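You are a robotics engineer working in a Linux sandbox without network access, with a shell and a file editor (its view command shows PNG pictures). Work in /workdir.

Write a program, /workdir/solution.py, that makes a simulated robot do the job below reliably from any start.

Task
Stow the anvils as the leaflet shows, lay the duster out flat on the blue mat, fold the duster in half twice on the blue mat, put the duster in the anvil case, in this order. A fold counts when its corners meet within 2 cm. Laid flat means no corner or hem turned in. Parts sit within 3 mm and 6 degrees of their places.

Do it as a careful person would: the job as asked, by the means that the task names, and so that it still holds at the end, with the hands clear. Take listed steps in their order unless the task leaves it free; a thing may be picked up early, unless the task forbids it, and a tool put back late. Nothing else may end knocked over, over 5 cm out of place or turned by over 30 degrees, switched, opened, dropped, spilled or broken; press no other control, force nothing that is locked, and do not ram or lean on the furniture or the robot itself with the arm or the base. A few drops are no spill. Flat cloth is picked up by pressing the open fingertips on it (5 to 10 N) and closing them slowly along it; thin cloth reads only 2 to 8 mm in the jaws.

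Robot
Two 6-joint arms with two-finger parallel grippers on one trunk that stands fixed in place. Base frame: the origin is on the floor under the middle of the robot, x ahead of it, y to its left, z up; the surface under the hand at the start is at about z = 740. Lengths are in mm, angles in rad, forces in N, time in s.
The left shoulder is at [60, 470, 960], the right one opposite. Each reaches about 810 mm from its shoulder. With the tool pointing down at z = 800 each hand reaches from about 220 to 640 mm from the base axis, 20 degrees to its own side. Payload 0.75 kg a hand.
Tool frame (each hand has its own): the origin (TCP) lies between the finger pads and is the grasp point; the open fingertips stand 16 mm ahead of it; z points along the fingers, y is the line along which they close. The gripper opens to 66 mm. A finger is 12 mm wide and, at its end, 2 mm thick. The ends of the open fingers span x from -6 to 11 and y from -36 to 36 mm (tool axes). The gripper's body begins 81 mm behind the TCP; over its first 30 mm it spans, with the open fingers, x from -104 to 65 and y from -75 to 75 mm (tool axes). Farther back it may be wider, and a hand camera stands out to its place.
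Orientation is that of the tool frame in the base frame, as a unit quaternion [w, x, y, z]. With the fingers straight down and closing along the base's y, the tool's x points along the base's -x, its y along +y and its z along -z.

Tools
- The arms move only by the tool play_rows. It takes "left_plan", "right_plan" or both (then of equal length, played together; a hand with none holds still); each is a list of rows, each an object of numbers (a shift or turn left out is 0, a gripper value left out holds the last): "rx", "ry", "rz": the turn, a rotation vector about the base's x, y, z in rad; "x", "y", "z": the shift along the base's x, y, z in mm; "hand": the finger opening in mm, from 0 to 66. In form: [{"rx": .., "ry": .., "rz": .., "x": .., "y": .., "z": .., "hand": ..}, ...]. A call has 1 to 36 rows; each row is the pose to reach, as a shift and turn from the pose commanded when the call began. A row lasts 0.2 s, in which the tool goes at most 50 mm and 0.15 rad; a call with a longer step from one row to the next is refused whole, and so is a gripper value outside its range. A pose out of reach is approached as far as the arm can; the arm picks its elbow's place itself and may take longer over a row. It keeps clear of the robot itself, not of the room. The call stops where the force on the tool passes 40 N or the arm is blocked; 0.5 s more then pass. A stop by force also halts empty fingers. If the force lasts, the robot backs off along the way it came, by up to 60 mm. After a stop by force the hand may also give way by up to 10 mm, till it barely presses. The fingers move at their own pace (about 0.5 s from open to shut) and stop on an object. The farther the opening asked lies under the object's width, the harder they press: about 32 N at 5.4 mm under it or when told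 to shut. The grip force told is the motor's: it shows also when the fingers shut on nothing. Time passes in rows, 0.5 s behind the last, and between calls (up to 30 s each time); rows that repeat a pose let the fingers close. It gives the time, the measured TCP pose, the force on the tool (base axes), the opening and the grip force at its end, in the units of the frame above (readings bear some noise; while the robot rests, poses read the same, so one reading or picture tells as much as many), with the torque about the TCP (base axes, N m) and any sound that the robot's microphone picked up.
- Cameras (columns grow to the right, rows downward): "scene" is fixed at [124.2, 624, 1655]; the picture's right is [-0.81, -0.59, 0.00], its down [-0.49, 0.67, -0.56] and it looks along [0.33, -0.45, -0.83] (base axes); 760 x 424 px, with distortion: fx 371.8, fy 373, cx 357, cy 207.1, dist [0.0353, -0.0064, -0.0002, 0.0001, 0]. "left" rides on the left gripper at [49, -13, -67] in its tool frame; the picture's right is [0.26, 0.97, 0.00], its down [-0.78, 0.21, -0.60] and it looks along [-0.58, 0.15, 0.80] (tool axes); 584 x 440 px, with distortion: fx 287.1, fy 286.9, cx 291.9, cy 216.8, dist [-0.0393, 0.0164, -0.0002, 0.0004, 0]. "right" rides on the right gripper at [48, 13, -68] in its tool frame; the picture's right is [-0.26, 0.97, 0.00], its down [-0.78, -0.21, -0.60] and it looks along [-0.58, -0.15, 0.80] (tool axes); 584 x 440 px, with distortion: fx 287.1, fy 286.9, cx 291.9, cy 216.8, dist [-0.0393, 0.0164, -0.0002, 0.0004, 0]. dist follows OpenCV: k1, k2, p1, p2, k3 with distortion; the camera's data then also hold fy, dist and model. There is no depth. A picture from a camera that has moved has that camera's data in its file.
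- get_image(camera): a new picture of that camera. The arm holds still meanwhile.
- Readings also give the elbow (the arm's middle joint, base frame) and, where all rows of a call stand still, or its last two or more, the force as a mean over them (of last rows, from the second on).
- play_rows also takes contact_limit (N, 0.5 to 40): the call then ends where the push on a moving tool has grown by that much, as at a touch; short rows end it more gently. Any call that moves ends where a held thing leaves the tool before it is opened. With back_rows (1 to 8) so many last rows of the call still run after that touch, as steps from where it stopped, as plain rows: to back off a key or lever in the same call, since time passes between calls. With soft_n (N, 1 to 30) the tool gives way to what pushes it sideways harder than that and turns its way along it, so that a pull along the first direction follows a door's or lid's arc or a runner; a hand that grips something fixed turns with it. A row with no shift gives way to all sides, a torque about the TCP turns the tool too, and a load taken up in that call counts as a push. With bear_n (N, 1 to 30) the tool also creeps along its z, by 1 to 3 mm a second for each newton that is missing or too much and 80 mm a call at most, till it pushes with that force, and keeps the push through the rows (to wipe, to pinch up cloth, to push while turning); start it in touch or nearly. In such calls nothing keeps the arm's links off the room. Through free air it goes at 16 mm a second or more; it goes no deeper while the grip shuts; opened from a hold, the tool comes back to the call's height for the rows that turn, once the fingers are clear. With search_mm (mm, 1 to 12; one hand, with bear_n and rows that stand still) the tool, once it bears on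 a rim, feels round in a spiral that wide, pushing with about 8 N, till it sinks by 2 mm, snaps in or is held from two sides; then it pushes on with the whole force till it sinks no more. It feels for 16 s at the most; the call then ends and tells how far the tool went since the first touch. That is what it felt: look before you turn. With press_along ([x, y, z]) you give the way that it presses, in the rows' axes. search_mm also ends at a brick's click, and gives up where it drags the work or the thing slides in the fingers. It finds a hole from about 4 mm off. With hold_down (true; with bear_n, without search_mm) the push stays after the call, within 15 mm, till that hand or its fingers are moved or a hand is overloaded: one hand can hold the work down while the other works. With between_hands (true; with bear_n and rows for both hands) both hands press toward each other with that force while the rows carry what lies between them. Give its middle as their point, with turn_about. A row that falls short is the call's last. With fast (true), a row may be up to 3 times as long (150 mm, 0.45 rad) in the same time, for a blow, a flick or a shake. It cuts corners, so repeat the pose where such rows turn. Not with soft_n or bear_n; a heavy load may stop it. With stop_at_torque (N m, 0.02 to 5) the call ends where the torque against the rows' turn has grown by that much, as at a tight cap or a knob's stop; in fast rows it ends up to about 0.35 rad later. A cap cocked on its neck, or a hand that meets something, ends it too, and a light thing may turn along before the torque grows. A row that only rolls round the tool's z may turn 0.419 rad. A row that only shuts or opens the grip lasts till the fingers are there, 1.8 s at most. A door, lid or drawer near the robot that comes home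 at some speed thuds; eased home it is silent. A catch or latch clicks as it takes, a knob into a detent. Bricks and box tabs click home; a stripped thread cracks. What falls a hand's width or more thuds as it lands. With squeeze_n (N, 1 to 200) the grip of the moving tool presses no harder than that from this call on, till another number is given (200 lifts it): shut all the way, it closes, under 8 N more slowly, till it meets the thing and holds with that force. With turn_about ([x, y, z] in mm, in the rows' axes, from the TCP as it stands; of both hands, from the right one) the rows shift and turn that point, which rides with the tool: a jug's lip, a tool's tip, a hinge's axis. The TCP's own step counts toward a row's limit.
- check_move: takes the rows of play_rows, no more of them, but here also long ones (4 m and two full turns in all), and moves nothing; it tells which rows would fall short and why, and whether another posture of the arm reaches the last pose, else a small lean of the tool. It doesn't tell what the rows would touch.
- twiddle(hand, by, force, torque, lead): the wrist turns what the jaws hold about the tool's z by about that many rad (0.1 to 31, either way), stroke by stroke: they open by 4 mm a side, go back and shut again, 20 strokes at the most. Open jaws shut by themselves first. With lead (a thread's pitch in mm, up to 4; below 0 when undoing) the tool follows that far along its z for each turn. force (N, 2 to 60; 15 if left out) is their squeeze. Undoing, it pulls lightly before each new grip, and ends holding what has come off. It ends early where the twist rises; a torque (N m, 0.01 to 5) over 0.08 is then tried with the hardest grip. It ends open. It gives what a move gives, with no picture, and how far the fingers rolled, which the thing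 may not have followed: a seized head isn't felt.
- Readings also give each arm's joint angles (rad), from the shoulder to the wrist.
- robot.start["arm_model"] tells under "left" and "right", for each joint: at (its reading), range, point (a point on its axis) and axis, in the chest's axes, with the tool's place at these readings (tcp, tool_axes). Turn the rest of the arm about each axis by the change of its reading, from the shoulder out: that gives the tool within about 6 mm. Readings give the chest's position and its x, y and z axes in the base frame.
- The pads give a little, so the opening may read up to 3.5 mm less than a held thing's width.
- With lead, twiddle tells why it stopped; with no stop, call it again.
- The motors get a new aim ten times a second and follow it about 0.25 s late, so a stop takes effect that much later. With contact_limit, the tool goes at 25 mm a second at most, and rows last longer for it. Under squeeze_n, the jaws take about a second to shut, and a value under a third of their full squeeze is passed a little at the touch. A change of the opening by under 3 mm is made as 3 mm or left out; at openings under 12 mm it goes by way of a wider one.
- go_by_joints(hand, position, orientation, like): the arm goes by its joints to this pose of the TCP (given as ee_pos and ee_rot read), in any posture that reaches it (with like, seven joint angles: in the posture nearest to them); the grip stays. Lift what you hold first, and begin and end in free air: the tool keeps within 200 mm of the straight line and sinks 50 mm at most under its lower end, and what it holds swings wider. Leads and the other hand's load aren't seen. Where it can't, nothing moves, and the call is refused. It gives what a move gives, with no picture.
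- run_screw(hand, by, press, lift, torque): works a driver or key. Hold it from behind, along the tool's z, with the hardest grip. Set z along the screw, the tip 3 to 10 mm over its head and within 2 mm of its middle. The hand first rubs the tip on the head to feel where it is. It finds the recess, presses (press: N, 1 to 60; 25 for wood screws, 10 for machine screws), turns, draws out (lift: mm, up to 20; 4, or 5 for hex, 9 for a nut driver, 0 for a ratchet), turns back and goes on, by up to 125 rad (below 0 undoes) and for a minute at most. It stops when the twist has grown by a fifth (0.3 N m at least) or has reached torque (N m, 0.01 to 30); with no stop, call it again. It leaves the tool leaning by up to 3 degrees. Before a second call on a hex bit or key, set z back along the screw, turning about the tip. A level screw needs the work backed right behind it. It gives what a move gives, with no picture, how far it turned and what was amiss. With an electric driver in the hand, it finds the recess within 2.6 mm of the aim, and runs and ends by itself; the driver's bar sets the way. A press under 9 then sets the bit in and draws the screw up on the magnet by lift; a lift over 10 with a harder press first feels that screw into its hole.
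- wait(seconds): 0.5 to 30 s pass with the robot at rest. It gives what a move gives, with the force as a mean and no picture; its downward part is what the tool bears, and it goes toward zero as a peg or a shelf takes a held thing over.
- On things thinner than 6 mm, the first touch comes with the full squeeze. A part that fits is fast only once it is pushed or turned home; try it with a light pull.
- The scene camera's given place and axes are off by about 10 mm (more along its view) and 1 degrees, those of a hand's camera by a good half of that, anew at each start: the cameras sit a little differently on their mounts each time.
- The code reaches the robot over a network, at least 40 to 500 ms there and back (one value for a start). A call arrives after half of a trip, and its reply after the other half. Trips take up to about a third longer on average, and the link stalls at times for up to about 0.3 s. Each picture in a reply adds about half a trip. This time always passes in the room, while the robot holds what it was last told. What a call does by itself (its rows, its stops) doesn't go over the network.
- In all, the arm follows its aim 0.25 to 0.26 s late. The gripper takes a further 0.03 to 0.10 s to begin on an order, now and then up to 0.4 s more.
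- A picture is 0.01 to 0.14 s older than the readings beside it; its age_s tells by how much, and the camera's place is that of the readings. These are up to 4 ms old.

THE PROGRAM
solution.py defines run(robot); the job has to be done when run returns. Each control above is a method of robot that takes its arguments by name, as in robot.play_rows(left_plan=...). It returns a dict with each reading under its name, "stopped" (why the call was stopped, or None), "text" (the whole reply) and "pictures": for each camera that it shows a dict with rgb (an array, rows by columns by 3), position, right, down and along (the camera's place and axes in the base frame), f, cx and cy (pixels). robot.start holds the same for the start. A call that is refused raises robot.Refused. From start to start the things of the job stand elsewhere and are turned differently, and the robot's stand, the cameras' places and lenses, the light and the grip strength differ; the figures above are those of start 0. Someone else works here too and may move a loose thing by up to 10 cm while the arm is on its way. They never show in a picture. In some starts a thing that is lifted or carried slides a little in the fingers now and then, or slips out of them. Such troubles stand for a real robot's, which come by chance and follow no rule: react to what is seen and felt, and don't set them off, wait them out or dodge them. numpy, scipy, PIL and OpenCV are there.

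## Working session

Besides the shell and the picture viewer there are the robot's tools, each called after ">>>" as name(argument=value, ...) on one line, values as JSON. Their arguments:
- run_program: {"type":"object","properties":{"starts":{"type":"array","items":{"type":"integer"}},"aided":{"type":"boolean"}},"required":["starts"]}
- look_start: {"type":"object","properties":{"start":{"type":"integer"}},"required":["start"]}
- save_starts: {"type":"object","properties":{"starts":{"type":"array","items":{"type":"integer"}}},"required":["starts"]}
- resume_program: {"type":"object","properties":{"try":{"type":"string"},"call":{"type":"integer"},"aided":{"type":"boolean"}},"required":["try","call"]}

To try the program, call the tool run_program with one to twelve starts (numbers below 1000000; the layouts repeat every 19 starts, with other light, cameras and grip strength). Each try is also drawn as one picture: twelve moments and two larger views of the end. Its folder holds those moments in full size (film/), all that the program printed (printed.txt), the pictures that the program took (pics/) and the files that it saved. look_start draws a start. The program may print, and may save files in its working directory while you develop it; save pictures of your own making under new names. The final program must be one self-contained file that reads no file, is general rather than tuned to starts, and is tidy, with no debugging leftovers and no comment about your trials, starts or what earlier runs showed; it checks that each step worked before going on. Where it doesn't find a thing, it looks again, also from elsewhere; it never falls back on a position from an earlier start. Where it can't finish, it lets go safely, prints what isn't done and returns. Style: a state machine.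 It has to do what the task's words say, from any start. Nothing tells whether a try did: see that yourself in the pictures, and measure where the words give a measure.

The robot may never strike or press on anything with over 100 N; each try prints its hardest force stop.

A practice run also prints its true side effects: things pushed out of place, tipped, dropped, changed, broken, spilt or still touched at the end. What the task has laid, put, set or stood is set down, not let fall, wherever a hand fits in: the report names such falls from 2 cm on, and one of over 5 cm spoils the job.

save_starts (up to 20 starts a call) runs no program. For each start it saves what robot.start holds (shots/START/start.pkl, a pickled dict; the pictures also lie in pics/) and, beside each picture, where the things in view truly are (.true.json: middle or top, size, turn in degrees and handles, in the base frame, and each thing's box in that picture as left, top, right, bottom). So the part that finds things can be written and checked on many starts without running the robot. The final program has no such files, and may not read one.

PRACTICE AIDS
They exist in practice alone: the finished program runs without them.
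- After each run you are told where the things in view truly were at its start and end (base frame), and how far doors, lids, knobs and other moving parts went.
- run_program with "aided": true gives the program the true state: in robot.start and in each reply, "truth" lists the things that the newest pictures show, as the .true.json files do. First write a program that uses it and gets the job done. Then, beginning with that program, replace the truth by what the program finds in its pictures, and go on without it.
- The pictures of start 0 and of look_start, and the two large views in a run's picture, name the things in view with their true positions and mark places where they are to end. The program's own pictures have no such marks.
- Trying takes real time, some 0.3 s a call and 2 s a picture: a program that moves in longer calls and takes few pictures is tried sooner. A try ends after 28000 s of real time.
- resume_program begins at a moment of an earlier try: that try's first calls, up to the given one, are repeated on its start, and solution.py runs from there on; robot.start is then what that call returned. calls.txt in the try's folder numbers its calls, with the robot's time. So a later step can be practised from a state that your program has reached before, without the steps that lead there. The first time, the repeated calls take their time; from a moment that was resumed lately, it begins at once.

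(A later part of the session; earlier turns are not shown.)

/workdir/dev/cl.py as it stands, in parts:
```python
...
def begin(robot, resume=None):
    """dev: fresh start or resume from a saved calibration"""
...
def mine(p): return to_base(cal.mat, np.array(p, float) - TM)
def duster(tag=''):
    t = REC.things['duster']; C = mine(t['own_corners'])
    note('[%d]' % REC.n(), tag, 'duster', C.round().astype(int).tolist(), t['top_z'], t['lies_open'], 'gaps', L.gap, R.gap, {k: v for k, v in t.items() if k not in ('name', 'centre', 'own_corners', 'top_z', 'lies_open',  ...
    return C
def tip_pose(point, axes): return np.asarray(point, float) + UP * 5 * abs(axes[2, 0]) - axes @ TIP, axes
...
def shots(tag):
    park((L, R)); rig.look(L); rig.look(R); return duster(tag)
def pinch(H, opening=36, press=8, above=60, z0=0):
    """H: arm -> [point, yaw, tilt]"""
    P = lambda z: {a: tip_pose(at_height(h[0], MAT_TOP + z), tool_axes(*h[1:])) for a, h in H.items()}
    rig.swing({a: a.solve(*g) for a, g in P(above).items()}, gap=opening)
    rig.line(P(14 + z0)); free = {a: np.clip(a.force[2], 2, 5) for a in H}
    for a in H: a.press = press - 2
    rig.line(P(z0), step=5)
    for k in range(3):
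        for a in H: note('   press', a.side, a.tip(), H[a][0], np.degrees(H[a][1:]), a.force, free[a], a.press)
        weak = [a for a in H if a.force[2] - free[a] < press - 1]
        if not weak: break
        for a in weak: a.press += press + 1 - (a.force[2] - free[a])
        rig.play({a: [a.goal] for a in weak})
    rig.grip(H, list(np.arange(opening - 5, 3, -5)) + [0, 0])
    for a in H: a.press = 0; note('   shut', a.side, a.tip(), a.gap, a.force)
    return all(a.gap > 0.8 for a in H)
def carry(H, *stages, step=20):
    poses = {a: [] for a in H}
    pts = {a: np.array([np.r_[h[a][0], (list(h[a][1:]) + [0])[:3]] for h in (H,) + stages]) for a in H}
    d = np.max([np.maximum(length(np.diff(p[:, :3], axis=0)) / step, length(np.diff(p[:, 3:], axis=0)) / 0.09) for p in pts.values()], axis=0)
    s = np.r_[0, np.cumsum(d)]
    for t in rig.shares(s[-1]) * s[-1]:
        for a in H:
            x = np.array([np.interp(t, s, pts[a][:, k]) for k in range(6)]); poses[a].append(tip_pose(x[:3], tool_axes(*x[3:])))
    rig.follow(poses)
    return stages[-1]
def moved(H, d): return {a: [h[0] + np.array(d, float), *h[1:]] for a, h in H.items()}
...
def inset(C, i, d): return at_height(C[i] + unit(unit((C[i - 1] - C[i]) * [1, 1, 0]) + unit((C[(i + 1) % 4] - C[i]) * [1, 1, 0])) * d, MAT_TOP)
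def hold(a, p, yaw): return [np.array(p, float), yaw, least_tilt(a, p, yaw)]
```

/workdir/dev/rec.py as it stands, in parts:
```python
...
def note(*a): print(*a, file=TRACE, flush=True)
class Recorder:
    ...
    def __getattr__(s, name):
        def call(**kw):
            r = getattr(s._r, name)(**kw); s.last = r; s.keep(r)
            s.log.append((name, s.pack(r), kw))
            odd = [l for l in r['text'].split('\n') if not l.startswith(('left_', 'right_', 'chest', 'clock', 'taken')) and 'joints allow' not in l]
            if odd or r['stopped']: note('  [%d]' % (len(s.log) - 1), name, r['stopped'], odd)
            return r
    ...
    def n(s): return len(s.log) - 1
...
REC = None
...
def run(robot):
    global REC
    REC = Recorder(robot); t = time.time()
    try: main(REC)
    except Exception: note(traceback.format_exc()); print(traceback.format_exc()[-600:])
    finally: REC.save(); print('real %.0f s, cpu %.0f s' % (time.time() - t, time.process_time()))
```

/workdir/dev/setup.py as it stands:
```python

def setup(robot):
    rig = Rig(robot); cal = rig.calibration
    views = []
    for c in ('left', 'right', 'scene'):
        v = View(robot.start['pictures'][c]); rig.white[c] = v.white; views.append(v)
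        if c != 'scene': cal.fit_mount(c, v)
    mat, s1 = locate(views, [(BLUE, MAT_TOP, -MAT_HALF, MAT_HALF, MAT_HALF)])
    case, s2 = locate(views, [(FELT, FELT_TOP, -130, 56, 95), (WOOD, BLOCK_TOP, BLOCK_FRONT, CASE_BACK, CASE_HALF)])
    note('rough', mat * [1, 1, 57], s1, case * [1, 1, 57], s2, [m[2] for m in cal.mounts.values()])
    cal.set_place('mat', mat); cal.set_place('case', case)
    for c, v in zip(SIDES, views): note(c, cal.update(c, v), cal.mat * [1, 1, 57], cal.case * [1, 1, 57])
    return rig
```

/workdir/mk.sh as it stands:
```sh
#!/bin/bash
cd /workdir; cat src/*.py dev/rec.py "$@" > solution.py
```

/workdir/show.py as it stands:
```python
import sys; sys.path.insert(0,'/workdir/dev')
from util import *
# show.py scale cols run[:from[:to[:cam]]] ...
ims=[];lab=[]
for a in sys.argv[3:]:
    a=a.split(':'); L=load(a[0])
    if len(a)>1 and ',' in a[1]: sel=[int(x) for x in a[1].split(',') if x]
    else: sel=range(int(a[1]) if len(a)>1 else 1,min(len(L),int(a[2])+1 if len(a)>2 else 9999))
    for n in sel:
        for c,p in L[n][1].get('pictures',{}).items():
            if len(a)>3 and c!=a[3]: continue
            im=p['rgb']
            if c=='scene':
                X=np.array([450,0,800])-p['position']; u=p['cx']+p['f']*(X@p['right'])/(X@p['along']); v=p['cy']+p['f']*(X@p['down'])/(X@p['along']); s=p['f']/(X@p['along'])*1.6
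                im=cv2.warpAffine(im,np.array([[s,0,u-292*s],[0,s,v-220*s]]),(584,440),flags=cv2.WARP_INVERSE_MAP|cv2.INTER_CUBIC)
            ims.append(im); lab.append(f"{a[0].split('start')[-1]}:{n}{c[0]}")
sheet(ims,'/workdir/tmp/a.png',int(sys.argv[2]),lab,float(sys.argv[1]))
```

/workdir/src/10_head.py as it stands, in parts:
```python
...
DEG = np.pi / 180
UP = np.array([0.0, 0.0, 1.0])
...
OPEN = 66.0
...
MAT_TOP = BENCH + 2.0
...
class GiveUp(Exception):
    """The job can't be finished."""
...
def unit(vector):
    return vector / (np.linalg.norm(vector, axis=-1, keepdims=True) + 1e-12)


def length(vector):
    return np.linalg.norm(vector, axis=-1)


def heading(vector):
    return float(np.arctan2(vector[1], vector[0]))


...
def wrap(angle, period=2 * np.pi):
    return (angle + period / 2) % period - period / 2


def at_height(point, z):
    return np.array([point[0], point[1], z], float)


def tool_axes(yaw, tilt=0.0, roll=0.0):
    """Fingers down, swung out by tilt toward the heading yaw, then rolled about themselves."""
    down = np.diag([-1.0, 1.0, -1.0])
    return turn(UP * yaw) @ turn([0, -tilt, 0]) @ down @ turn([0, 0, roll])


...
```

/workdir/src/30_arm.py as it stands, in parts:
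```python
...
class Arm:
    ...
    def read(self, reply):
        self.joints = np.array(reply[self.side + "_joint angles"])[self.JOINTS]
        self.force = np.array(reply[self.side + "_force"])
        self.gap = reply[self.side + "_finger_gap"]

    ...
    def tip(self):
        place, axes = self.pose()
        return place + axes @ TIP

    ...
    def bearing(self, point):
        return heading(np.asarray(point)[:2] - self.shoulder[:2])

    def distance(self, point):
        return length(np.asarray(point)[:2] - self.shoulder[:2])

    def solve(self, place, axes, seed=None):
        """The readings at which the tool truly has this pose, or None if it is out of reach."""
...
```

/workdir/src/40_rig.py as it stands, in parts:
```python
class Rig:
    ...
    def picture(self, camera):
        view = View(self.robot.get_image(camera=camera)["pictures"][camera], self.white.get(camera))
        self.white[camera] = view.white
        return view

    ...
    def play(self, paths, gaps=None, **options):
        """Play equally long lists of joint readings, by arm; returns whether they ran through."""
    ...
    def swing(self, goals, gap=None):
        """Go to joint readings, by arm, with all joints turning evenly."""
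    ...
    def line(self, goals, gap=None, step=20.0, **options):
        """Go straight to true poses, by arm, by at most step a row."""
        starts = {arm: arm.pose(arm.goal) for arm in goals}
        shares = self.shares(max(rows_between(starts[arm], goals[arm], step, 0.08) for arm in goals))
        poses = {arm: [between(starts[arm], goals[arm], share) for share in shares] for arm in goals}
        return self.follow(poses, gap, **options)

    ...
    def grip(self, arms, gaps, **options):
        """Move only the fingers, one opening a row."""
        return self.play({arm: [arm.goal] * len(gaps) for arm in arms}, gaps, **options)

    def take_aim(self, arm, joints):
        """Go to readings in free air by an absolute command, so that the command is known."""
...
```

```bash
cd /workdir && python3 - <<'E'
s=open('dev/cl.py').read()
a=s.index('def pinch'); b=s.index('def carry')
s=s[:a]+'''def pinch(H, opening=44, press=6, above=50, z0=0, squeeze=None):
    """H: arm -> [point, yaw, tilt]"""
    P = lambda z: {a: tip_pose(at_height(h[0], MAT_TOP + z), tool_axes(*h[1:])) for a, h in H.items()}
    for a, g in P(above + 40).items():
        if not a.aim_known: rig.swing({a: a.solve(*g)}); rig.take_aim(a, a.solve(*g))
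    rig.swing({a: a.solve(*g) for a, g in P(above).items()}, gap=opening)
    for a in H: a.press = press - 1
    rig.line(P(z0), step=10)
    for k in range(3):
        weak = [a for a in H if a.force[2] - 3.5 < press - 2]
        if not weak: break
        for a in weak: a.press += press - (a.force[2] - 3.5)
        rig.play({a: [a.goal] for a in weak})
    T = {a: (a.tip(), a.force[2], a.press) for a in H}; t = REC.last['clock']
    rig.grip(H, [0, 0], **({'squeeze_n': squeeze} if squeeze else {}))
    for a in H: a.press = 0; note('   pinch', a.side, 'tilt %.0f' % np.degrees(H[a][2]), 'err', T[a][0] - H[a][0], 'f %.1f ff %.1f' % T[a][1:], 'slid', a.tip() - T[a][0], 'f', a.force[2], 'sq', squeeze, 't %.1f' % (REC.last['clock'] - t), 'GAP', a.gap, REC.last[a.side + '_grasp_force'])
    return [a for a in H if a.gap < 0.8]
'''+s[b:]
open('dev/cl.py','w').write(s)
E
cat > dev/e7.py <<'E'
def grab(which, sq, d=32):
    """which: arm -> (corner index, yaw or None for the diagonal)"""
    H = {}; todo = list(which)
    for k in range(4):
        C = mine(REC.things['duster']['own_corners'])
        for a in todo:
            i, yaw = which[a]; p = inset(C, i, d + 5 * k); diag = heading(p - C[i]); b = a.bearing(p)
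            lim = 0.3 if a.distance(p) > 570 else 1.2
            H[a] = hold(a, p, b + np.clip(wrap(diag - b, np.pi), -lim, lim)); a.rel = H[a][1] - diag; a.inset = d + 5 * k
        todo = pinch({a: H[a] for a in todo}, squeeze=sq)
        if not todo: return H
        for a in todo: rig.picture(a.side)
        release({a: H[a] for a in todo}, 44)
    raise GiveUp('pinch')
def release(H, opening=44, away=(0, 0, 60)):
    rig.grip(H, [opening], squeeze_n=200)
    carry(H, moved(H, away))
def main(robot):
    begin(robot); C = shots('start'); sq = 30 if int(robot.start['left_ee_pos'][0] * 10) % 2 else None
    if L.distance(C[3]) > 645:
        H = grab({R: (3, None)}, sq)
        x = np.clip(C[3][0] + 60, 350, 460); e = np.array([x, 470 - np.sqrt(660**2 - (x - 60)**2), MAT_TOP + 20])
        H = carry(H, moved(H, (0, 5, 20)), {R: hold(R, e, R.bearing(e))}, {R: hold(R, e + (0, 10, -18), R.bearing(e))}); duster('dragged')
        release(H); C = shots('released')
    for rep in range(3):
        H = grab({L: (3, None), R: (0, None)}, sq); rig.picture('left'); rig.picture('right')
        yc = np.clip(0, cal.mat[1] - 45, cal.mat[1] + 45); w = [141, 137, 145][rep]
        def both(x, z): return {L: hold(L, (x, yc + w - 0.71 * L.inset, z), -45 * DEG + L.rel), R: hold(R, (x, yc - w + 0.71 * R.inset, z), 45 * DEG + R.rel)}
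        H = carry(H, moved(H, (0, 20, 40))); note('gaps', L.gap, R.gap)
        H = carry(H, both(450, 1000), both(600, 1030)); duster('hang'); rig.picture('scene')
        H = carry(H, both(585, 970), both(480, 860), both(380, 780), both(322, 746)); duster('laid')
        release(H); shots('released'); sq = None if sq else 30
E
./mk.sh dev/setup.py dev/cl.py dev/e7.py
```

```text
(no output)
```

>>> run_program(starts=[8,12,13,0], aided=true)

```text
start 8: the program ran to its end; ended at 140 s after 65 calls; force stops 0; side effects: none; picture: runs/010_start8/film.png
truly, at the start (base frame, mm): flat anvil middle [300.0, 152.0, 760.0], turned -82.0 degrees; vee anvil middle [372.0, 379.0, 763.0], turned -30.0 degrees; ball anvil middle [335.0, 251.0, 765.0], turned 136.0 degrees; spot anvil middle [295.0, 94.0, 767.0], turned 74.0 degrees; duster middle [537.0, -457.0, 738.0], its own corners [[441.0, -576.0, 667.0], [709.0, -558.0, 742.0], [630.0, -286.0, 743.0], [361.0, -370.0, 741.0]], 96% lying open; blue mat top [485.0, -125.0, 742.0], turned -90.0 degrees; anvil case top [488.0, 195.0, 748.0], turned -90.0 degrees; anvil case middle [525.0, 195.0, 760.0], turned -90.0 degrees
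truly, at the end (base frame, mm): flat anvil middle [300.0, 152.0, 760.0], turned -82.0 degrees; vee anvil middle [372.0, 379.0, 763.0], turned -30.0 degrees; ball anvil middle [335.0, 251.0, 765.0], turned 136.0 degrees; spot anvil middle [295.0, 94.0, 767.0], turned 74.0 degrees; duster middle [358.0, -33.0, 750.0], its own corners [[292.0, -218.0, 743.0], [495.0, -70.0, 749.0], [416.0, 63.0, 747.0], [437.0, -4.0, 743.0]], 48% lying open; blue mat top [485.0, -125.0, 742.0], turned -90.0 degrees; anvil case top [488.0, 195.0, 748.0], turned -90.0 degrees; anvil case middle [525.0, 195.0, 760.0], turned -90.0 degrees
real 342 s, cpu 4 s

start 12: the program ran to its end; ended at 88 s after 42 calls; force stops 1, the hardest at 40 N; side effects: none; picture: runs/010_start12/film.png
truly, at the start (base frame, mm): flat anvil middle [311.0, 203.0, 760.0], turned -113.0 degrees; vee anvil middle [361.0, 377.0, 763.0], turned -47.0 degrees; ball anvil middle [484.0, 415.0, 765.0], turned 87.0 degrees; spot anvil middle [315.0, 99.0, 767.0], turned -71.0 degrees; duster middle [481.0, -409.0, 741.0], its own corners [[334.0, -554.0, 741.0], [616.0, -556.0, 742.0], [623.0, -273.0, 743.0], [341.0, -270.0, 743.0]], 100% lying open; blue mat top [485.0, -125.0, 742.0], turned -90.0 degrees; anvil case top [488.0, 195.0, 748.0], turned -90.0 degrees; anvil case middle [525.0, 195.0, 760.0], turned -90.0 degrees
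truly, at the end (base frame, mm): flat anvil middle [311.0, 203.0, 760.0], turned -113.0 degrees; vee anvil middle [361.0, 377.0, 763.0], turned -47.0 degrees; ball anvil middle [484.0, 415.0, 765.0], turned 87.0 degrees; spot anvil middle [315.0, 99.0, 767.0], turned -71.0 degrees; duster middle [496.0, -176.0, 754.0], its own corners [[290.0, -199.0, 750.0], [525.0, -205.0, 743.0], [587.0, -196.0, 743.0], [506.0, -158.0, 747.0]], 38% lying open; blue mat top [485.0, -125.0, 742.0], turned -90.0 degrees; anvil case top [488.0, 195.0, 748.0], turned -90.0 degrees; anvil case middle [525.0, 195.0, 760.0], turned -90.0 degrees
ht')
  File "solution.py", line 856, in grab
    H[a] = hold(a, p, b + np.clip(wrap(diag - b, np.pi), -lim, lim)); a.rel = H[a][1] - diag; a.inset = d + 5 * k
           ~~~~^^^^^^^^^^^^^^^^^^^^^^^^^^^^^^^^^^^^^^^^^^^^^^^^^^^^^
  File "solution.py", line 847, in hold
    def hold(a, p, yaw): return [np.array(p, float), yaw, least_tilt(a, p, yaw)]
                                                          ~~~~~~~~~~^^^^^^^^^^^
  File "solution.py", line 810, in least_tilt
    raise GiveUp(f'reach {arm.side} {point} {yaw}')
<run_path>.GiveUp: reach left [ 506.5 -189.5  742. ] -1.2756164877202338

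real 182 s, cpu 3 s

start 13: the program ran to its end; ended at 101 s after 52 calls; force stops 0; side effects: ac cloth is still touched; picture: runs/010_start13/film.png
truly, at the start (base frame, mm): flat anvil middle [312.0, 223.0, 760.0], turned -93.0 degrees; vee anvil middle [310.0, 330.0, 763.0], turned 54.0 degrees; ball anvil middle [324.0, 406.0, 765.0], turned -50.0 degrees; spot anvil middle [292.0, 152.0, 767.0], turned -79.0 degrees; duster middle [540.0, -427.0, 734.0], its own corners [[354.0, -520.0, 733.0], [618.0, -519.0, 637.0], [718.0, -351.0, 741.0], [452.0, -257.0, 745.0]], 88% lying open; blue mat top [485.0, -75.0, 742.0], turned -90.0 degrees; anvil case top [488.0, 245.0, 748.0], turned -90.0 degrees; anvil case middle [525.0, 245.0, 760.0], turned -90.0 degrees
truly, at the end (base frame, mm): flat anvil middle [312.0, 223.0, 760.0], turned -93.0 degrees; vee anvil middle [310.0, 330.0, 763.0], turned 54.0 degrees; ball anvil middle [324.0, 406.0, 765.0], turned -50.0 degrees; spot anvil middle [292.0, 152.0, 767.0], turned -79.0 degrees; duster middle [498.0, -178.0, 748.0], its own corners [[317.0, -198.0, 756.0], [529.0, -358.0, 742.0], [616.0, -209.0, 743.0], [439.0, -48.0, 755.0]], 64% lying open; blue mat top [485.0, -75.0, 742.0], turned -90.0 degrees; anvil case middle [525.0, 245.0, 760.0], turned -90.0 degrees; leaflet middle [856.0, -41.0, 873.0], turned -74.0 degrees
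Traceback (most recent call last):
  File "solution.py", line 760, in run
    try: main(REC)
         ~~~~^^^^^
  File "solution.py", line 873, in main
    H = grab({L: (3, None), R: (0, None)}, sq); rig.picture('left'); rig.picture('right')
  File "solution.py", line 861, in grab
    raise GiveUp('pinch')
<run_path>.GiveUp: pinch

real 223 s, cpu 2 s

start 0: the program ran to its end; ended at 105 s after 55 calls; force stops 0; side effects: none; picture: runs/010_start0/film.png
truly, at the start (base frame, mm): flat anvil middle [343.0, 333.0, 760.0], turned -102.0 degrees; vee anvil middle [315.0, 492.0, 763.0], turned 25.0 degrees; ball anvil middle [454.0, 553.0, 765.0], turned -93.0 degrees; spot anvil middle [284.0, 243.0, 767.0], turned -85.0 degrees; duster middle [484.0, -240.0, 741.0], its own corners [[300.0, -336.0, 741.0], [569.0, -420.0, 742.0], [658.0, -151.0, 743.0], [390.0, -67.0, 743.0]], 100% lying open; blue mat top [485.0, 25.0, 742.0], turned -90.0 degrees; anvil case top [488.0, 345.0, 748.0], turned -90.0 degrees; anvil case middle [525.0, 345.0, 760.0], turned -90.0 degrees
truly, at the end (base frame, mm): flat anvil middle [343.0, 333.0, 760.0], turned -102.0 degrees; vee anvil middle [315.0, 492.0, 763.0], turned 25.0 degrees; ball anvil middle [454.0, 553.0, 765.0], turned -93.0 degrees; spot anvil middle [284.0, 243.0, 767.0], turned -85.0 degrees; duster middle [417.0, -5.0, 747.0], its own corners [[288.0, -130.0, 769.0], [530.0, -99.0, 743.0], [551.0, 123.0, 743.0], [280.0, 116.0, 745.0]], 81% lying open; blue mat top [485.0, 25.0, 742.0], turned -90.0 degrees; anvil case top [488.0, 345.0, 748.0], turned -90.0 degrees; anvil case middle [525.0, 345.0, 760.0], turned -90.0 degrees
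real 240 s, cpu 4 s
```

```bash
cd /workdir && cat > tr.sh <<'E'
#!/bin/bash
for d in runs/$1*; do echo "== $d"; tail -n +${2:-4} $d/trace.txt | grep -v '^  File\|^    \|^Trace' | sed 's/ {}$//; s/duster //; s/, /,/g' | cut -c1-${3:-150}; done
E
chmod +x tr.sh; ./tr.sh 010
```

```text
== runs/010_start0
[13] start [[301,-338,741],[570,-422,742],[658,-153,743],[390,-69,743]] 744.0 1.0 gaps 65.9 65.9
   pinch left tilt 24 err [0.2 0.2 5.1] f 10.4 ff 5.0 slid [-1.1 -3.8  1.3] f 6.3 sq None t 2.0 GAP 2.0 32.2
   pinch right tilt 0 err [-1.1 -1.6 -0.1] f 9.2 ff 5.0 slid [0.5 3.  0.3] f 10.1 sq None t 2.0 GAP 2.3 32.1
gaps 2.0 2.3
[20] hang [[587,-127,1043],[654,-143,811],[591,114,779],[580,124,1028]] 1044.0 0.12 gaps 2.0 2.3
[22] laid [[319,-120,768],[572,-139,744],[568,144,743],[306,123,754]] 768.0 0.92 gaps 2.0 2.3
[27] released [[311,-118,767],[572,-139,744],[567,144,743],[305,132,747]] 767.0 0.95 gaps 65.5 65.9
   pinch left tilt 0 err [-2.   0.8  3.2] f 16.0 ff 5.0 slid [ 4.8 -0.2 -0. ] f 13.7 sq 30 t 5.8 GAP 4.7 6.9
   pinch right tilt 0 err [-2.  -0.8  2.4] f 13.9 ff 5.0 slid [-0.9  5.4  0.4] f 9.9 sq 30 t 5.8 GAP 2.3 12.6
gaps 2.3 2.3
[34] hang [[557,-116,1042],[591,-112,831],[601,111,814],[570,121,1045]] 1055.0 0.16 gaps 2.3 2.3
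[36] laid [[292,-123,775],[544,-113,743],[552,130,743],[303,115,776]] 784.0 0.79 gaps 2.3 2.3
[41] released [[294,-116,767],[544,-112,743],[553,131,743],[288,116,762]] 776.0 0.8 gaps 65.9 65.9
   pinch left tilt 0 err [-1.6  0.9  3.3] f 12.6 ff 5.0 slid [11.6  8.1 -0.5] f 17.9 sq None t 5.8 GAP 3.1 5.6
   pinch right tilt 0 err [-1.1 -0.3  2.8] f 15.1 ff 5.0 slid [ 3.7 -0.6 -0.7] f 11.8 sq None t 5.8 GAP 4.3 4.8
gaps 2.7 2.3
[48] hang [[557,-134,1029],[571,-86,843],[581,82,806],[564,116,1022]] 1060.0 0.13 gaps 2.7 2.3
[50] laid [[291,-135,777],[530,-100,743],[551,122,743],[292,122,757]] 777.0 0.75 gaps 3.5 2.3
[55] released [[288,-132,769],[530,-100,743],[551,122,743],[280,114,745]] 772.0 0.81 gaps 65.9 65.9
== runs/010_start12
[13] start [[339,-555,741],[621,-556,742],[627,-273,743],[345,-271,743]] 744.0 1.0 gaps 66.0 66.0
   pinch right tilt 0 err [-1.4 -1.2  2.2] f 15.1 ff 5.0 slid [ 1.7  0.9 -0. ] f 13.2 sq 30 t 2.9 GAP 2.4 21.9
[17] dragged [[265,-255,742],[504,-397,742],[556,-237,743],[389,-99,762]] 766.0 0.75 gaps 66.0 2.3
[22] released [[264,-252,742],[504,-397,742],[556,-237,743],[384,-82,750]] 773.0 0.75 gaps 66.0 66.0
   pinch left tilt 27 err [-2.2  0.2  4.1] f 9.6 ff 5.0 slid [ 2.1 -0.4 -0.5] f 8.7 sq 30 t 6.0 GAP 0.0 17.5
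   pinch right tilt 0 err [-1.2 -0.8  2.3] f 16.2 ff 5.0 slid [ 0.5  0.5 -0.5] f 14.4 sq 30 t 6.0 GAP 3.5 5.7
  [31] play_rows stopped in row 1 (left hand): the force on the tool passed its limit at 40 N (the readings are from after the stop); the commanded po
   pinch left tilt 27 err [-0.2  0.3  3.7] f 11.2 ff 5.0 slid [-1.  -2.4  1.3] f 0.5 sq 30 t 1.0 GAP 21.7 0.0
  [34] play_rows None ['stops so far: 1,the hardest at 40 N']
gaps 21.8 2.9
  [35] play_rows None ['stops so far: 1,the hardest at 40 N']
[35] hang [[581,-214,1041],[597,-202,816],[586,-201,743],[591,-218,831]] 1052.0 0.11 gaps 21.8 2.9
  [37] play_rows None ['stops so far: 1,the hardest at 40 N']
[37] laid [[304,-211,769],[529,-205,744],[591,-196,743],[510,-158,747]] 779.0 0.38 gaps 21.8 2.9
  [38] play_rows None ['stops so far: 1,the hardest at 40 N']
  [39] play_rows None ['stops so far: 1,the hardest at 40 N']
  [40] play_rows None ['stops so far: 1,the hardest at 40 N']
[42] released [[295,-199,750],[530,-205,743],[592,-196,743],[510,-158,747]] 779.0 0.38 gaps 65.8 66.0
<run_path>.GiveUp: reach left [ 506.5 -189.5  742. ] -1.2756164877202338

== runs/010_start13
[13] start [[352,-520,733],[616,-519,637],[716,-351,741],[450,-257,745]] 745.0 0.88 gaps 65.9 65.9
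   pinch right tilt 0 err [-1.4 -0.7  3.2] f 14.9 ff 5.0 slid [ 1.4  2.6 -2.5] f 9.2 sq 30 t 2.0 GAP 0.0 17.8
   pinch right tilt 0 err [-0.8 -1.3  0.8] f 12.9 ff 5.0 slid [0.4 0.2 0.2] f 12.1 sq 30 t 6.0 GAP 6.9 3.3
[23] dragged [[312,-197,743],[543,-359,742],[614,-209,743],[437,-58,764]] 768.0 0.7 gaps 65.9 2.3
[28] released [[312,-196,743],[543,-359,742],[614,-209,743],[448,-42,778]] 778.0 0.7 gaps 65.9 65.5
   pinch left tilt 27 err [ 1.7 -0.7  6.7] f 9.7 ff 5.0 slid [4.1 0.1 1.3] f 6.4 sq 30 t 6.1 GAP 0.0 17.2
   pinch right tilt 0 err [-0.9 -0.4  2.5] f 17.1 ff 5.0 slid [1.4 1.4 0.8] f 12.2 sq 30 t 6.1 GAP 3.4 4.8
   pinch left tilt 30 err [-1.5 -1.9  6.1] f 8.1 ff 5.0 slid [5.3 1.3 1. ] f 7.0 sq 30 t 1.5 GAP 0.0 17.6
   pinch left tilt 30 err [ 1.6 -0.2  7.2] f 10.4 ff 5.0 slid [9.7 4.4 0.4] f 6.5 sq 30 t 1.6 GAP 0.0 18.7
   pinch left tilt 33 err [ 2.9 -0.5  7.7] f 9.8 ff 5.0 slid [ 2.3 -0.2 -0.7] f 7.0 sq 30 t 1.7 GAP 0.0 19.2
<run_path>.GiveUp: pinch

== runs/010_start8
[13] start [[448,-573,667],[716,-553,742],[636,-282,743],[367,-367,741]] 745.0 0.96 gaps 66.0 66.0
   pinch right tilt 0 err [-0.8 -1.3  1. ] f 9.2 ff 5.0 slid [0. 0. 0.] f 8.3 sq 30 t 2.4 GAP 2.4 19.8
[17] dragged [[298,-243,743],[550,-368,742],[571,-209,743],[411,-84,762]] 769.0 0.69 gaps 66.0 2.4
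[22] released [[299,-239,743],[551,-367,742],[572,-207,743],[417,-80,758]] 773.0 0.69 gaps 66.0 66.0
   pinch left tilt 33 err [ 1.5 -1.   5.5] f 7.8 ff 7.9 slid [-8.8 -7.4  1.2] f 7.2 sq 30 t 6.0 GAP 6.4 4.6
   pinch right tilt 0 err [-1.6 -1.5  1.6] f 16.3 ff 5.0 slid [0.6 3.5 0.7] f 11.7 sq 30 t 6.0 GAP 5.2 3.8
gaps 2.4 2.4
[30] hang [[560,-164,1026],[610,-170,812],[573,62,780],[496,14,979]] 1048.0 0.14 gaps 2.4 2.4
[32] laid [[293,-173,759],[549,-100,743],[511,82,748],[307,46,743]] 788.0 0.65 gaps 2.8 2.8
[37] released [[287,-145,745],[546,-105,743],[511,82,750],[309,44,743]] 776.0 0.64 gaps 66.0 66.0
   pinch left tilt 0 err [10.5 11.4  3.6] f 15.1 ff 5.0 slid [ 3.1 -0.1 -0.6] f 13.1 sq None t 1.8 GAP 2.0 20.0
   pinch right tilt 0 err [ 2.  -5.9  1.6] f 13.9 ff 5.0 slid [-8.9 10.   0.4] f 9.9 sq None t 1.8 GAP 2.0 19.6
gaps 2.0 2.0
[44] hang [[571,-185,1023],[618,-66,843],[606,10,870],[571,26,942]] 1058.0 0.17 gaps 2.0 2.0
[46] laid [[297,-194,754],[523,-79,750],[481,36,750],[349,68,743]] 777.0 0.51 gaps 2.4 2.0
[51] released [[309,-191,746],[524,-78,749],[482,36,748],[347,68,743]] 777.0 0.54 gaps 66.0 65.6
   pinch left tilt 0 err [-2.1  0.6  3.2] f 11.4 ff 5.0 slid [ 0.1 -1.8 -0. ] f 12.1 sq 30 t 2.2 GAP 8.0 15.7
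   pinch right tilt 0 err [-2.   0.3  1.1] f 12.6 ff 5.0 slid [-10.8  10.    0.8] f 15.3 sq 30 t 2.2 GAP 2.4 20.3
gaps 3.6 2.0
[58] hang [[581,-216,1028],[641,-46,895],[614,40,940],[571,-5,901]] 1060.0 0.19 gaps 3.6 2.0
[60] laid [[302,-223,756],[500,-65,749],[420,67,748],[441,-1,743]] 784.0 0.43 gaps 4.0 2.4
[65] released [[298,-215,743],[500,-66,749],[420,67,747],[441,0,743]] 780.0 0.48 gaps 66.0 66.0
```

```bash
cd /workdir && python3 show.py 0.62 5 010_start0:17:27 010_start13:27:52 010_start8:21:31
```

```text
(no output)
```

View /workdir/tmp/a.png

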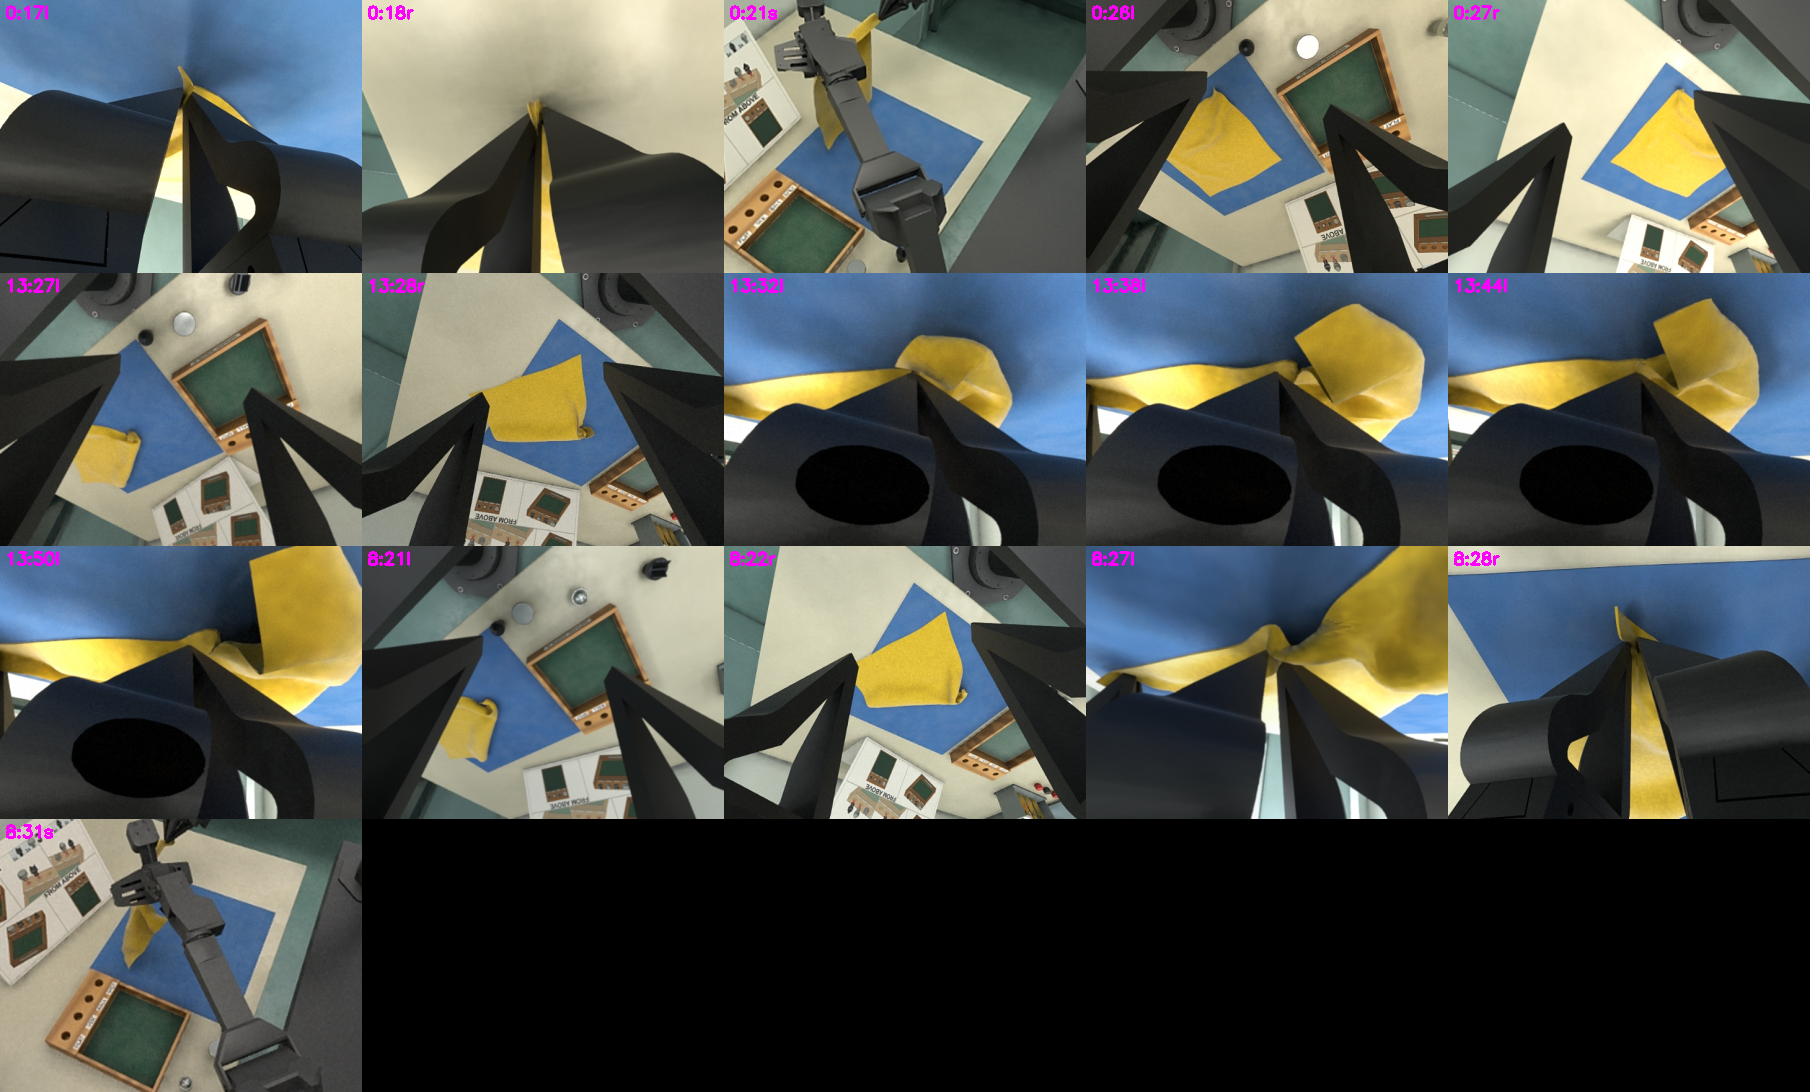

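```bash
cd /workdir && sed -i "s/'clock', 'taken'))/'clock', 'taken', 'stops so far'))/; s/name, r\['stopped'\], odd)/name, r['stopped'] or odd)/; s/print(traceback.format_exc()\[-600:\])/print(traceback.format_exc()[-150:])/" dev/rec.py && cat > dev/e8.py <<'E'
VAR = dict(a=(90, 14, 14, 36), b=(0, 18.5, 18.5, 40), c=(0, 10, 10, 44), d=(0, 5.5, 5.5, 36), e=(45, 20, 12, 34), f=(45, 8, 12, 40))
def main(robot):
    begin(robot); C = shots('start'); k = int(abs(robot.things['duster']['centre'][0]))
    for i in (3, 0, 1, 2, 3, 0, 1, 2):
        C = mine(REC.things['duster']['own_corners'])
        if C[i][2] < 740 or C[i][1] < cal.mat[1] - 440 or C[i][0] < 272: continue
        k += 1; v = 'abcdef'[k % 6]; rel, d1, d2, op = VAR[v]
        e1 = unit((C[(i + 1) % 4] - C[i]) * [1, 1, 0]); e2 = unit((C[i - 1] - C[i]) * [1, 1, 0]); dg = unit(e1 + e2)
        p = at_height(C[i] + d1 * e1 + d2 * e2, MAT_TOP - 2 * (C[i][1] < cal.mat[1] - 200)); b = R.bearing(p)
        yaw = b + wrap(heading(dg) - rel * DEG + np.pi / 2 - b, np.pi)
        try: H = {R: hold(R, p - 20 * dg, yaw)}; H[R][0] = p
        except GiveUp: k -= 1; continue
        pinch(H, op); g1 = R.gap
        H2 = carry(H, moved(H, UP * 45)); g2 = R.gap; rig.picture('right'); n = REC.n(); lifted = mine(REC.things['duster']['own_corners'])[i] - R.tip()
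        H2 = carry(H2, moved(H, UP * 3 - 15 * dg))
        release(H2, 44, (0, 0, 30)); rig.line({R: tip_pose(H2[R][0] + UP * 100, tool_axes(*H[R][1:]))}, gap=OPEN); rig.picture('right')
        C2 = mine(REC.things['duster']['own_corners']); t = REC.things['duster']
        note('RESULT', v, 'DCBA'[i], 'tilt %.0f' % (H[R][2] / DEG), 'gaps', g1, g2, 'tip rel', np.array([lifted @ dg, lifted @ np.cross(UP, dg), lifted[2]]), 'diag %.0f -> %.0f' % (length(C[i] - C[i - 2]), length(C2[i] - C2[i - 2])), 'z %.0f' % C2[i][2], t['top_z'], t['lies_open'], 'pics', n, REC.n())
E
./mk.sh dev/setup.py dev/cl.py dev/e8.py
```

```text
(no output)
```

>>> run_program(starts=[0,3,5,7,10,12,15,16], aided=true)

```text
start 0: the program ran to its end; ended at 121 s after 74 calls; force stops 0; side effects: none; picture: runs/011_start0/film.png
truly, at the start (base frame, mm): flat anvil middle [343.0, 333.0, 760.0], turned -102.0 degrees; vee anvil middle [315.0, 492.0, 763.0], turned 25.0 degrees; ball anvil middle [454.0, 553.0, 765.0], turned -93.0 degrees; spot anvil middle [284.0, 243.0, 767.0], turned -85.0 degrees; duster middle [484.0, -240.0, 741.0], its own corners [[300.0, -336.0, 741.0], [569.0, -420.0, 742.0], [658.0, -151.0, 743.0], [390.0, -67.0, 743.0]], 100% lying open; blue mat top [485.0, 25.0, 742.0], turned -90.0 degrees; anvil case top [488.0, 345.0, 748.0], turned -90.0 degrees; anvil case middle [525.0, 345.0, 760.0], turned -90.0 degrees
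truly, at the end (base frame, mm): flat anvil middle [343.0, 333.0, 760.0], turned -102.0 degrees; vee anvil middle [315.0, 492.0, 763.0], turned 25.0 degrees; ball anvil middle [454.0, 553.0, 765.0], turned -93.0 degrees; spot anvil middle [284.0, 243.0, 767.0], turned -85.0 degrees; duster middle [485.0, -241.0, 743.0], its own corners [[295.0, -316.0, 745.0], [547.0, -410.0, 747.0], [648.0, -164.0, 753.0], [416.0, -78.0, 743.0]], 97% lying open; blue mat top [485.0, 25.0, 742.0], turned -90.0 degrees; anvil case top [488.0, 345.0, 748.0], turned -90.0 degrees; anvil case middle [525.0, 345.0, 760.0], turned -90.0 degrees
real 262 s, cpu 2 s

start 3: the program ran to its end; ended at 81 s after 44 calls; force stops 0; side effects: none; picture: runs/011_start3/film.png
truly, at the start (base frame, mm): flat anvil middle [303.0, 350.0, 760.0], turned -96.0 degrees; vee anvil middle [337.0, 555.0, 763.0], turned -157.0 degrees; ball anvil middle [510.0, 568.0, 765.0], turned 74.0 degrees; spot anvil middle [321.0, 433.0, 767.0], turned -15.0 degrees; duster middle [546.0, -207.0, 741.0], its own corners [[472.0, -396.0, 723.0], [729.0, -286.0, 742.0], [618.0, -25.0, 743.0], [361.0, -139.0, 741.0]], 100% lying open; blue mat top [485.0, 75.0, 742.0], turned -90.0 degrees; anvil case top [488.0, 395.0, 748.0], turned -90.0 degrees; anvil case middle [525.0, 395.0, 760.0], turned -90.0 degrees
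truly, at the end (base frame, mm): flat anvil middle [303.0, 350.0, 760.0], turned -96.0 degrees; vee anvil middle [337.0, 555.0, 763.0], turned -157.0 degrees; ball anvil middle [510.0, 568.0, 765.0], turned 74.0 degrees; spot anvil middle [321.0, 433.0, 767.0], turned -15.0 degrees; duster middle [504.0, -207.0, 741.0], its own corners [[423.0, -391.0, 725.0], [671.0, -290.0, 741.0], [584.0, -30.0, 743.0], [336.0, -141.0, 752.0]], 100% lying open; blue mat top [485.0, 75.0, 742.0], turned -90.0 degrees; anvil case top [488.0, 395.0, 748.0], turned -90.0 degrees; anvil case middle [525.0, 395.0, 760.0], turned -90.0 degrees
real 158 s, cpu 2 s

start 5: the program ran to its end; ended at 150 s after 85 calls; force stops 1, the hardest at 55 N; side effects: none; picture: runs/011_start5/film.png
truly, at the start (base frame, mm): flat anvil middle [332.0, 171.0, 760.0], turned -62.0 degrees; vee anvil middle [402.0, 380.0, 763.0], turned 86.0 degrees; ball anvil middle [464.0, 398.0, 765.0], turned 91.0 degrees; spot anvil middle [292.0, 108.0, 767.0], turned -96.0 degrees; duster middle [427.0, -396.0, 741.0], its own corners [[284.0, -545.0, 741.0], [565.0, -539.0, 742.0], [565.0, -256.0, 743.0], [284.0, -261.0, 743.0]], 100% lying open; blue mat top [485.0, -125.0, 742.0], turned -90.0 degrees; anvil case top [488.0, 195.0, 748.0], turned -90.0 degrees; anvil case middle [525.0, 195.0, 760.0], turned -90.0 degrees; leaflet middle [801.0, 82.0, 873.0], turned -88.0 degrees
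truly, at the end (base frame, mm): flat anvil middle [332.0, 171.0, 760.0], turned -62.0 degrees; vee anvil middle [402.0, 380.0, 763.0], turned 86.0 degrees; ball anvil middle [464.0, 398.0, 765.0], turned 91.0 degrees; spot anvil middle [292.0, 108.0, 767.0], turned -96.0 degrees; duster middle [456.0, -424.0, 742.0], its own corners [[319.0, -573.0, 750.0], [588.0, -557.0, 745.0], [574.0, -286.0, 743.0], [316.0, -304.0, 743.0]], 100% lying open; blue mat top [485.0, -125.0, 742.0], turned -90.0 degrees; anvil case top [488.0, 195.0, 748.0], turned -90.0 degrees; anvil case middle [525.0, 195.0, 760.0], turned -90.0 degrees; leaflet middle [801.0, 82.0, 873.0], turned -88.0 degrees
real 309 s, cpu 2 s

start 7: the program ran to its end; ended at 140 s after 73 calls; force stops 0; side effects: none; picture: runs/011_start7/film.png
truly, at the start (base frame, mm): flat anvil middle [291.0, 264.0, 760.0], turned -109.0 degrees; vee anvil middle [445.0, 455.0, 763.0], turned -130.0 degrees; ball anvil middle [340.0, 328.0, 765.0], turned 49.0 degrees; spot anvil middle [307.0, 194.0, 767.0], turned -101.0 degrees; duster middle [468.0, -336.0, 740.0], its own corners [[348.0, -487.0, 708.0], [625.0, -459.0, 742.0], [584.0, -179.0, 743.0], [306.0, -224.0, 743.0]], 100% lying open; blue mat top [485.0, -25.0, 742.0], turned -90.0 degrees; anvil case top [488.0, 295.0, 748.0], turned -90.0 degrees; anvil case middle [525.0, 295.0, 760.0], turned -90.0 degrees; red terminal nut middle [620.0, 645.0, 751.0], turned 90.0 degrees; brass test panel middle [697.0, 630.0, 810.0], turned -90.0 degrees; end cap middle [560.0, 680.0, 749.0], turned 90.0 degrees
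truly, at the end (base frame, mm): flat anvil middle [291.0, 264.0, 760.0], turned -109.0 degrees; vee anvil middle [445.0, 455.0, 763.0], turned -130.0 degrees; ball anvil middle [340.0, 328.0, 765.0], turned 49.0 degrees; spot anvil middle [307.0, 194.0, 767.0], turned -101.0 degrees; duster middle [510.0, -347.0, 741.0], its own corners [[386.0, -480.0, 695.0], [645.0, -462.0, 748.0], [621.0, -193.0, 751.0], [375.0, -247.0, 741.0]], 94% lying open; blue mat top [485.0, -25.0, 742.0], turned -90.0 degrees; anvil case top [488.0, 295.0, 748.0], turned -90.0 degrees; anvil case middle [525.0, 295.0, 760.0], turned -90.0 degrees
real 313 s, cpu 2 s

start 10: the program ran to its end; ended at 127 s after 73 calls; force stops 0; side effects: none; picture: runs/011_start10/film.png
truly, at the start (base frame, mm): flat anvil middle [314.0, 291.0, 760.0], turned 90.0 degrees; vee anvil middle [487.0, 513.0, 763.0], turned -97.0 degrees; ball anvil middle [331.0, 349.0, 765.0], turned -163.0 degrees; spot anvil middle [402.0, 444.0, 767.0], turned 95.0 degrees; duster middle [520.0, -275.0, 741.0], its own corners [[395.0, -440.0, 741.0], [674.0, -402.0, 742.0], [641.0, -121.0, 743.0], [362.0, -158.0, 743.0]], 100% lying open; blue mat top [485.0, -25.0, 742.0], turned -90.0 degrees; anvil case top [488.0, 295.0, 748.0], turned -90.0 degrees; anvil case middle [525.0, 295.0, 760.0], turned -90.0 degrees
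truly, at the end (base frame, mm): flat anvil middle [314.0, 291.0, 760.0], turned 90.0 degrees; vee anvil middle [487.0, 513.0, 763.0], turned -97.0 degrees; ball anvil middle [331.0, 349.0, 765.0], turned -163.0 degrees; spot anvil middle [402.0, 444.0, 767.0], turned 95.0 degrees; duster middle [483.0, -312.0, 742.0], its own corners [[351.0, -458.0, 743.0], [616.0, -442.0, 743.0], [619.0, -177.0, 743.0], [343.0, -192.0, 743.0]], 99% lying open; blue mat top [485.0, -25.0, 742.0], turned -90.0 degrees; anvil case top [488.0, 295.0, 748.0], turned -90.0 degrees; anvil case middle [525.0, 295.0, 760.0], turned -90.0 degrees
real 277 s, cpu 2 s

start 12: the program ran to its end; ended at 175 s after 84 calls; force stops 0; side effects: none; picture: runs/011_start12/film.png
truly, at the start (base frame, mm): flat anvil middle [311.0, 203.0, 760.0], turned -113.0 degrees; vee anvil middle [361.0, 377.0, 763.0], turned -47.0 degrees; ball anvil middle [484.0, 415.0, 765.0], turned 87.0 degrees; spot anvil middle [315.0, 99.0, 767.0], turned -71.0 degrees; duster middle [481.0, -409.0, 741.0], its own corners [[334.0, -554.0, 741.0], [616.0, -556.0, 742.0], [623.0, -273.0, 743.0], [341.0, -270.0, 743.0]], 100% lying open; blue mat top [485.0, -125.0, 742.0], turned -90.0 degrees; anvil case top [488.0, 195.0, 748.0], turned -90.0 degrees; anvil case middle [525.0, 195.0, 760.0], turned -90.0 degrees
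truly, at the end (base frame, mm): flat anvil middle [311.0, 203.0, 760.0], turned -113.0 degrees; vee anvil middle [361.0, 377.0, 763.0], turned -47.0 degrees; ball anvil middle [484.0, 415.0, 765.0], turned 87.0 degrees; spot anvil middle [315.0, 99.0, 767.0], turned -71.0 degrees; duster middle [475.0, -399.0, 742.0], its own corners [[313.0, -509.0, 741.0], [580.0, -559.0, 741.0], [620.0, -289.0, 745.0], [366.0, -251.0, 753.0]], 99% lying open; blue mat top [485.0, -125.0, 742.0], turned -90.0 degrees; anvil case top [488.0, 195.0, 748.0], turned -90.0 degrees; leaflet middle [879.0, -22.0, 873.0], turned -107.0 degrees; anvil case middle [525.0, 195.0, 760.0], turned -90.0 degrees
real 375 s, cpu 2 s

start 15: the program ran to its end; ended at 101 s after 63 calls; force stops 0; side effects: none; picture: runs/011_start15/film.png
truly, at the start (base frame, mm): flat anvil middle [382.0, 478.0, 760.0], turned -124.0 degrees; vee anvil middle [306.0, 382.0, 763.0], turned -98.0 degrees; ball anvil middle [312.0, 297.0, 765.0], turned -10.0 degrees; spot anvil middle [345.0, 242.0, 767.0], turned -94.0 degrees; duster middle [437.0, -294.0, 741.0], its own corners [[254.0, -390.0, 741.0], [523.0, -475.0, 741.0], [613.0, -206.0, 743.0], [344.0, -121.0, 743.0]], 100% lying open; blue mat top [485.0, -25.0, 742.0], turned -90.0 degrees; anvil case top [488.0, 295.0, 748.0], turned -90.0 degrees; anvil case middle [525.0, 295.0, 760.0], turned -90.0 degrees
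truly, at the end (base frame, mm): flat anvil middle [382.0, 478.0, 760.0], turned -124.0 degrees; vee anvil middle [306.0, 382.0, 763.0], turned -98.0 degrees; ball anvil middle [312.0, 297.0, 765.0], turned -10.0 degrees; spot anvil middle [345.0, 242.0, 767.0], turned -94.0 degrees; duster middle [425.0, -288.0, 742.0], its own corners [[245.0, -379.0, 741.0], [503.0, -461.0, 747.0], [593.0, -201.0, 743.0], [342.0, -124.0, 750.0]], 100% lying open; blue mat top [485.0, -25.0, 742.0], turned -90.0 degrees; anvil case top [488.0, 295.0, 748.0], turned -90.0 degrees; anvil case middle [525.0, 295.0, 760.0], turned -90.0 degrees; leaflet middle [884.0, 106.0, 873.0], turned -85.0 degrees
real 194 s, cpu 2 s

start 16: the program ran to its end; ended at 85 s after 53 calls; force stops 0; side effects: none; picture: runs/011_start16/film.png
truly, at the start (base frame, mm): flat anvil middle [348.0, 309.0, 760.0], turned -92.0 degrees; vee anvil middle [470.0, 465.0, 763.0], turned -107.0 degrees; ball anvil middle [310.0, 400.0, 765.0], turned -49.0 degrees; spot anvil middle [354.0, 219.0, 767.0], turned -111.0 degrees; duster middle [484.0, -308.0, 741.0], its own corners [[316.0, -428.0, 741.0], [594.0, -475.0, 741.0], [645.0, -196.0, 743.0], [368.0, -149.0, 743.0]], 100% lying open; blue mat top [485.0, -25.0, 742.0], turned -90.0 degrees; anvil case top [488.0, 295.0, 748.0], turned -90.0 degrees; anvil case middle [525.0, 295.0, 760.0], turned -90.0 degrees
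truly, at the end (base frame, mm): flat anvil middle [348.0, 309.0, 760.0], turned -92.0 degrees; vee anvil middle [470.0, 465.0, 763.0], turned -107.0 degrees; ball anvil middle [310.0, 400.0, 765.0], turned -49.0 degrees; spot anvil middle [354.0, 219.0, 767.0], turned -111.0 degrees; duster middle [461.0, -308.0, 742.0], its own corners [[283.0, -410.0, 745.0], [541.0, -470.0, 741.0], [632.0, -214.0, 744.0], [364.0, -149.0, 743.0]], 100% lying open; blue mat top [485.0, -25.0, 742.0], turned -90.0 degrees; anvil case top [488.0, 295.0, 748.0], turned -90.0 degrees; anvil case middle [525.0, 295.0, 760.0], turned -90.0 degrees
real 159 s, cpu 2 s
```

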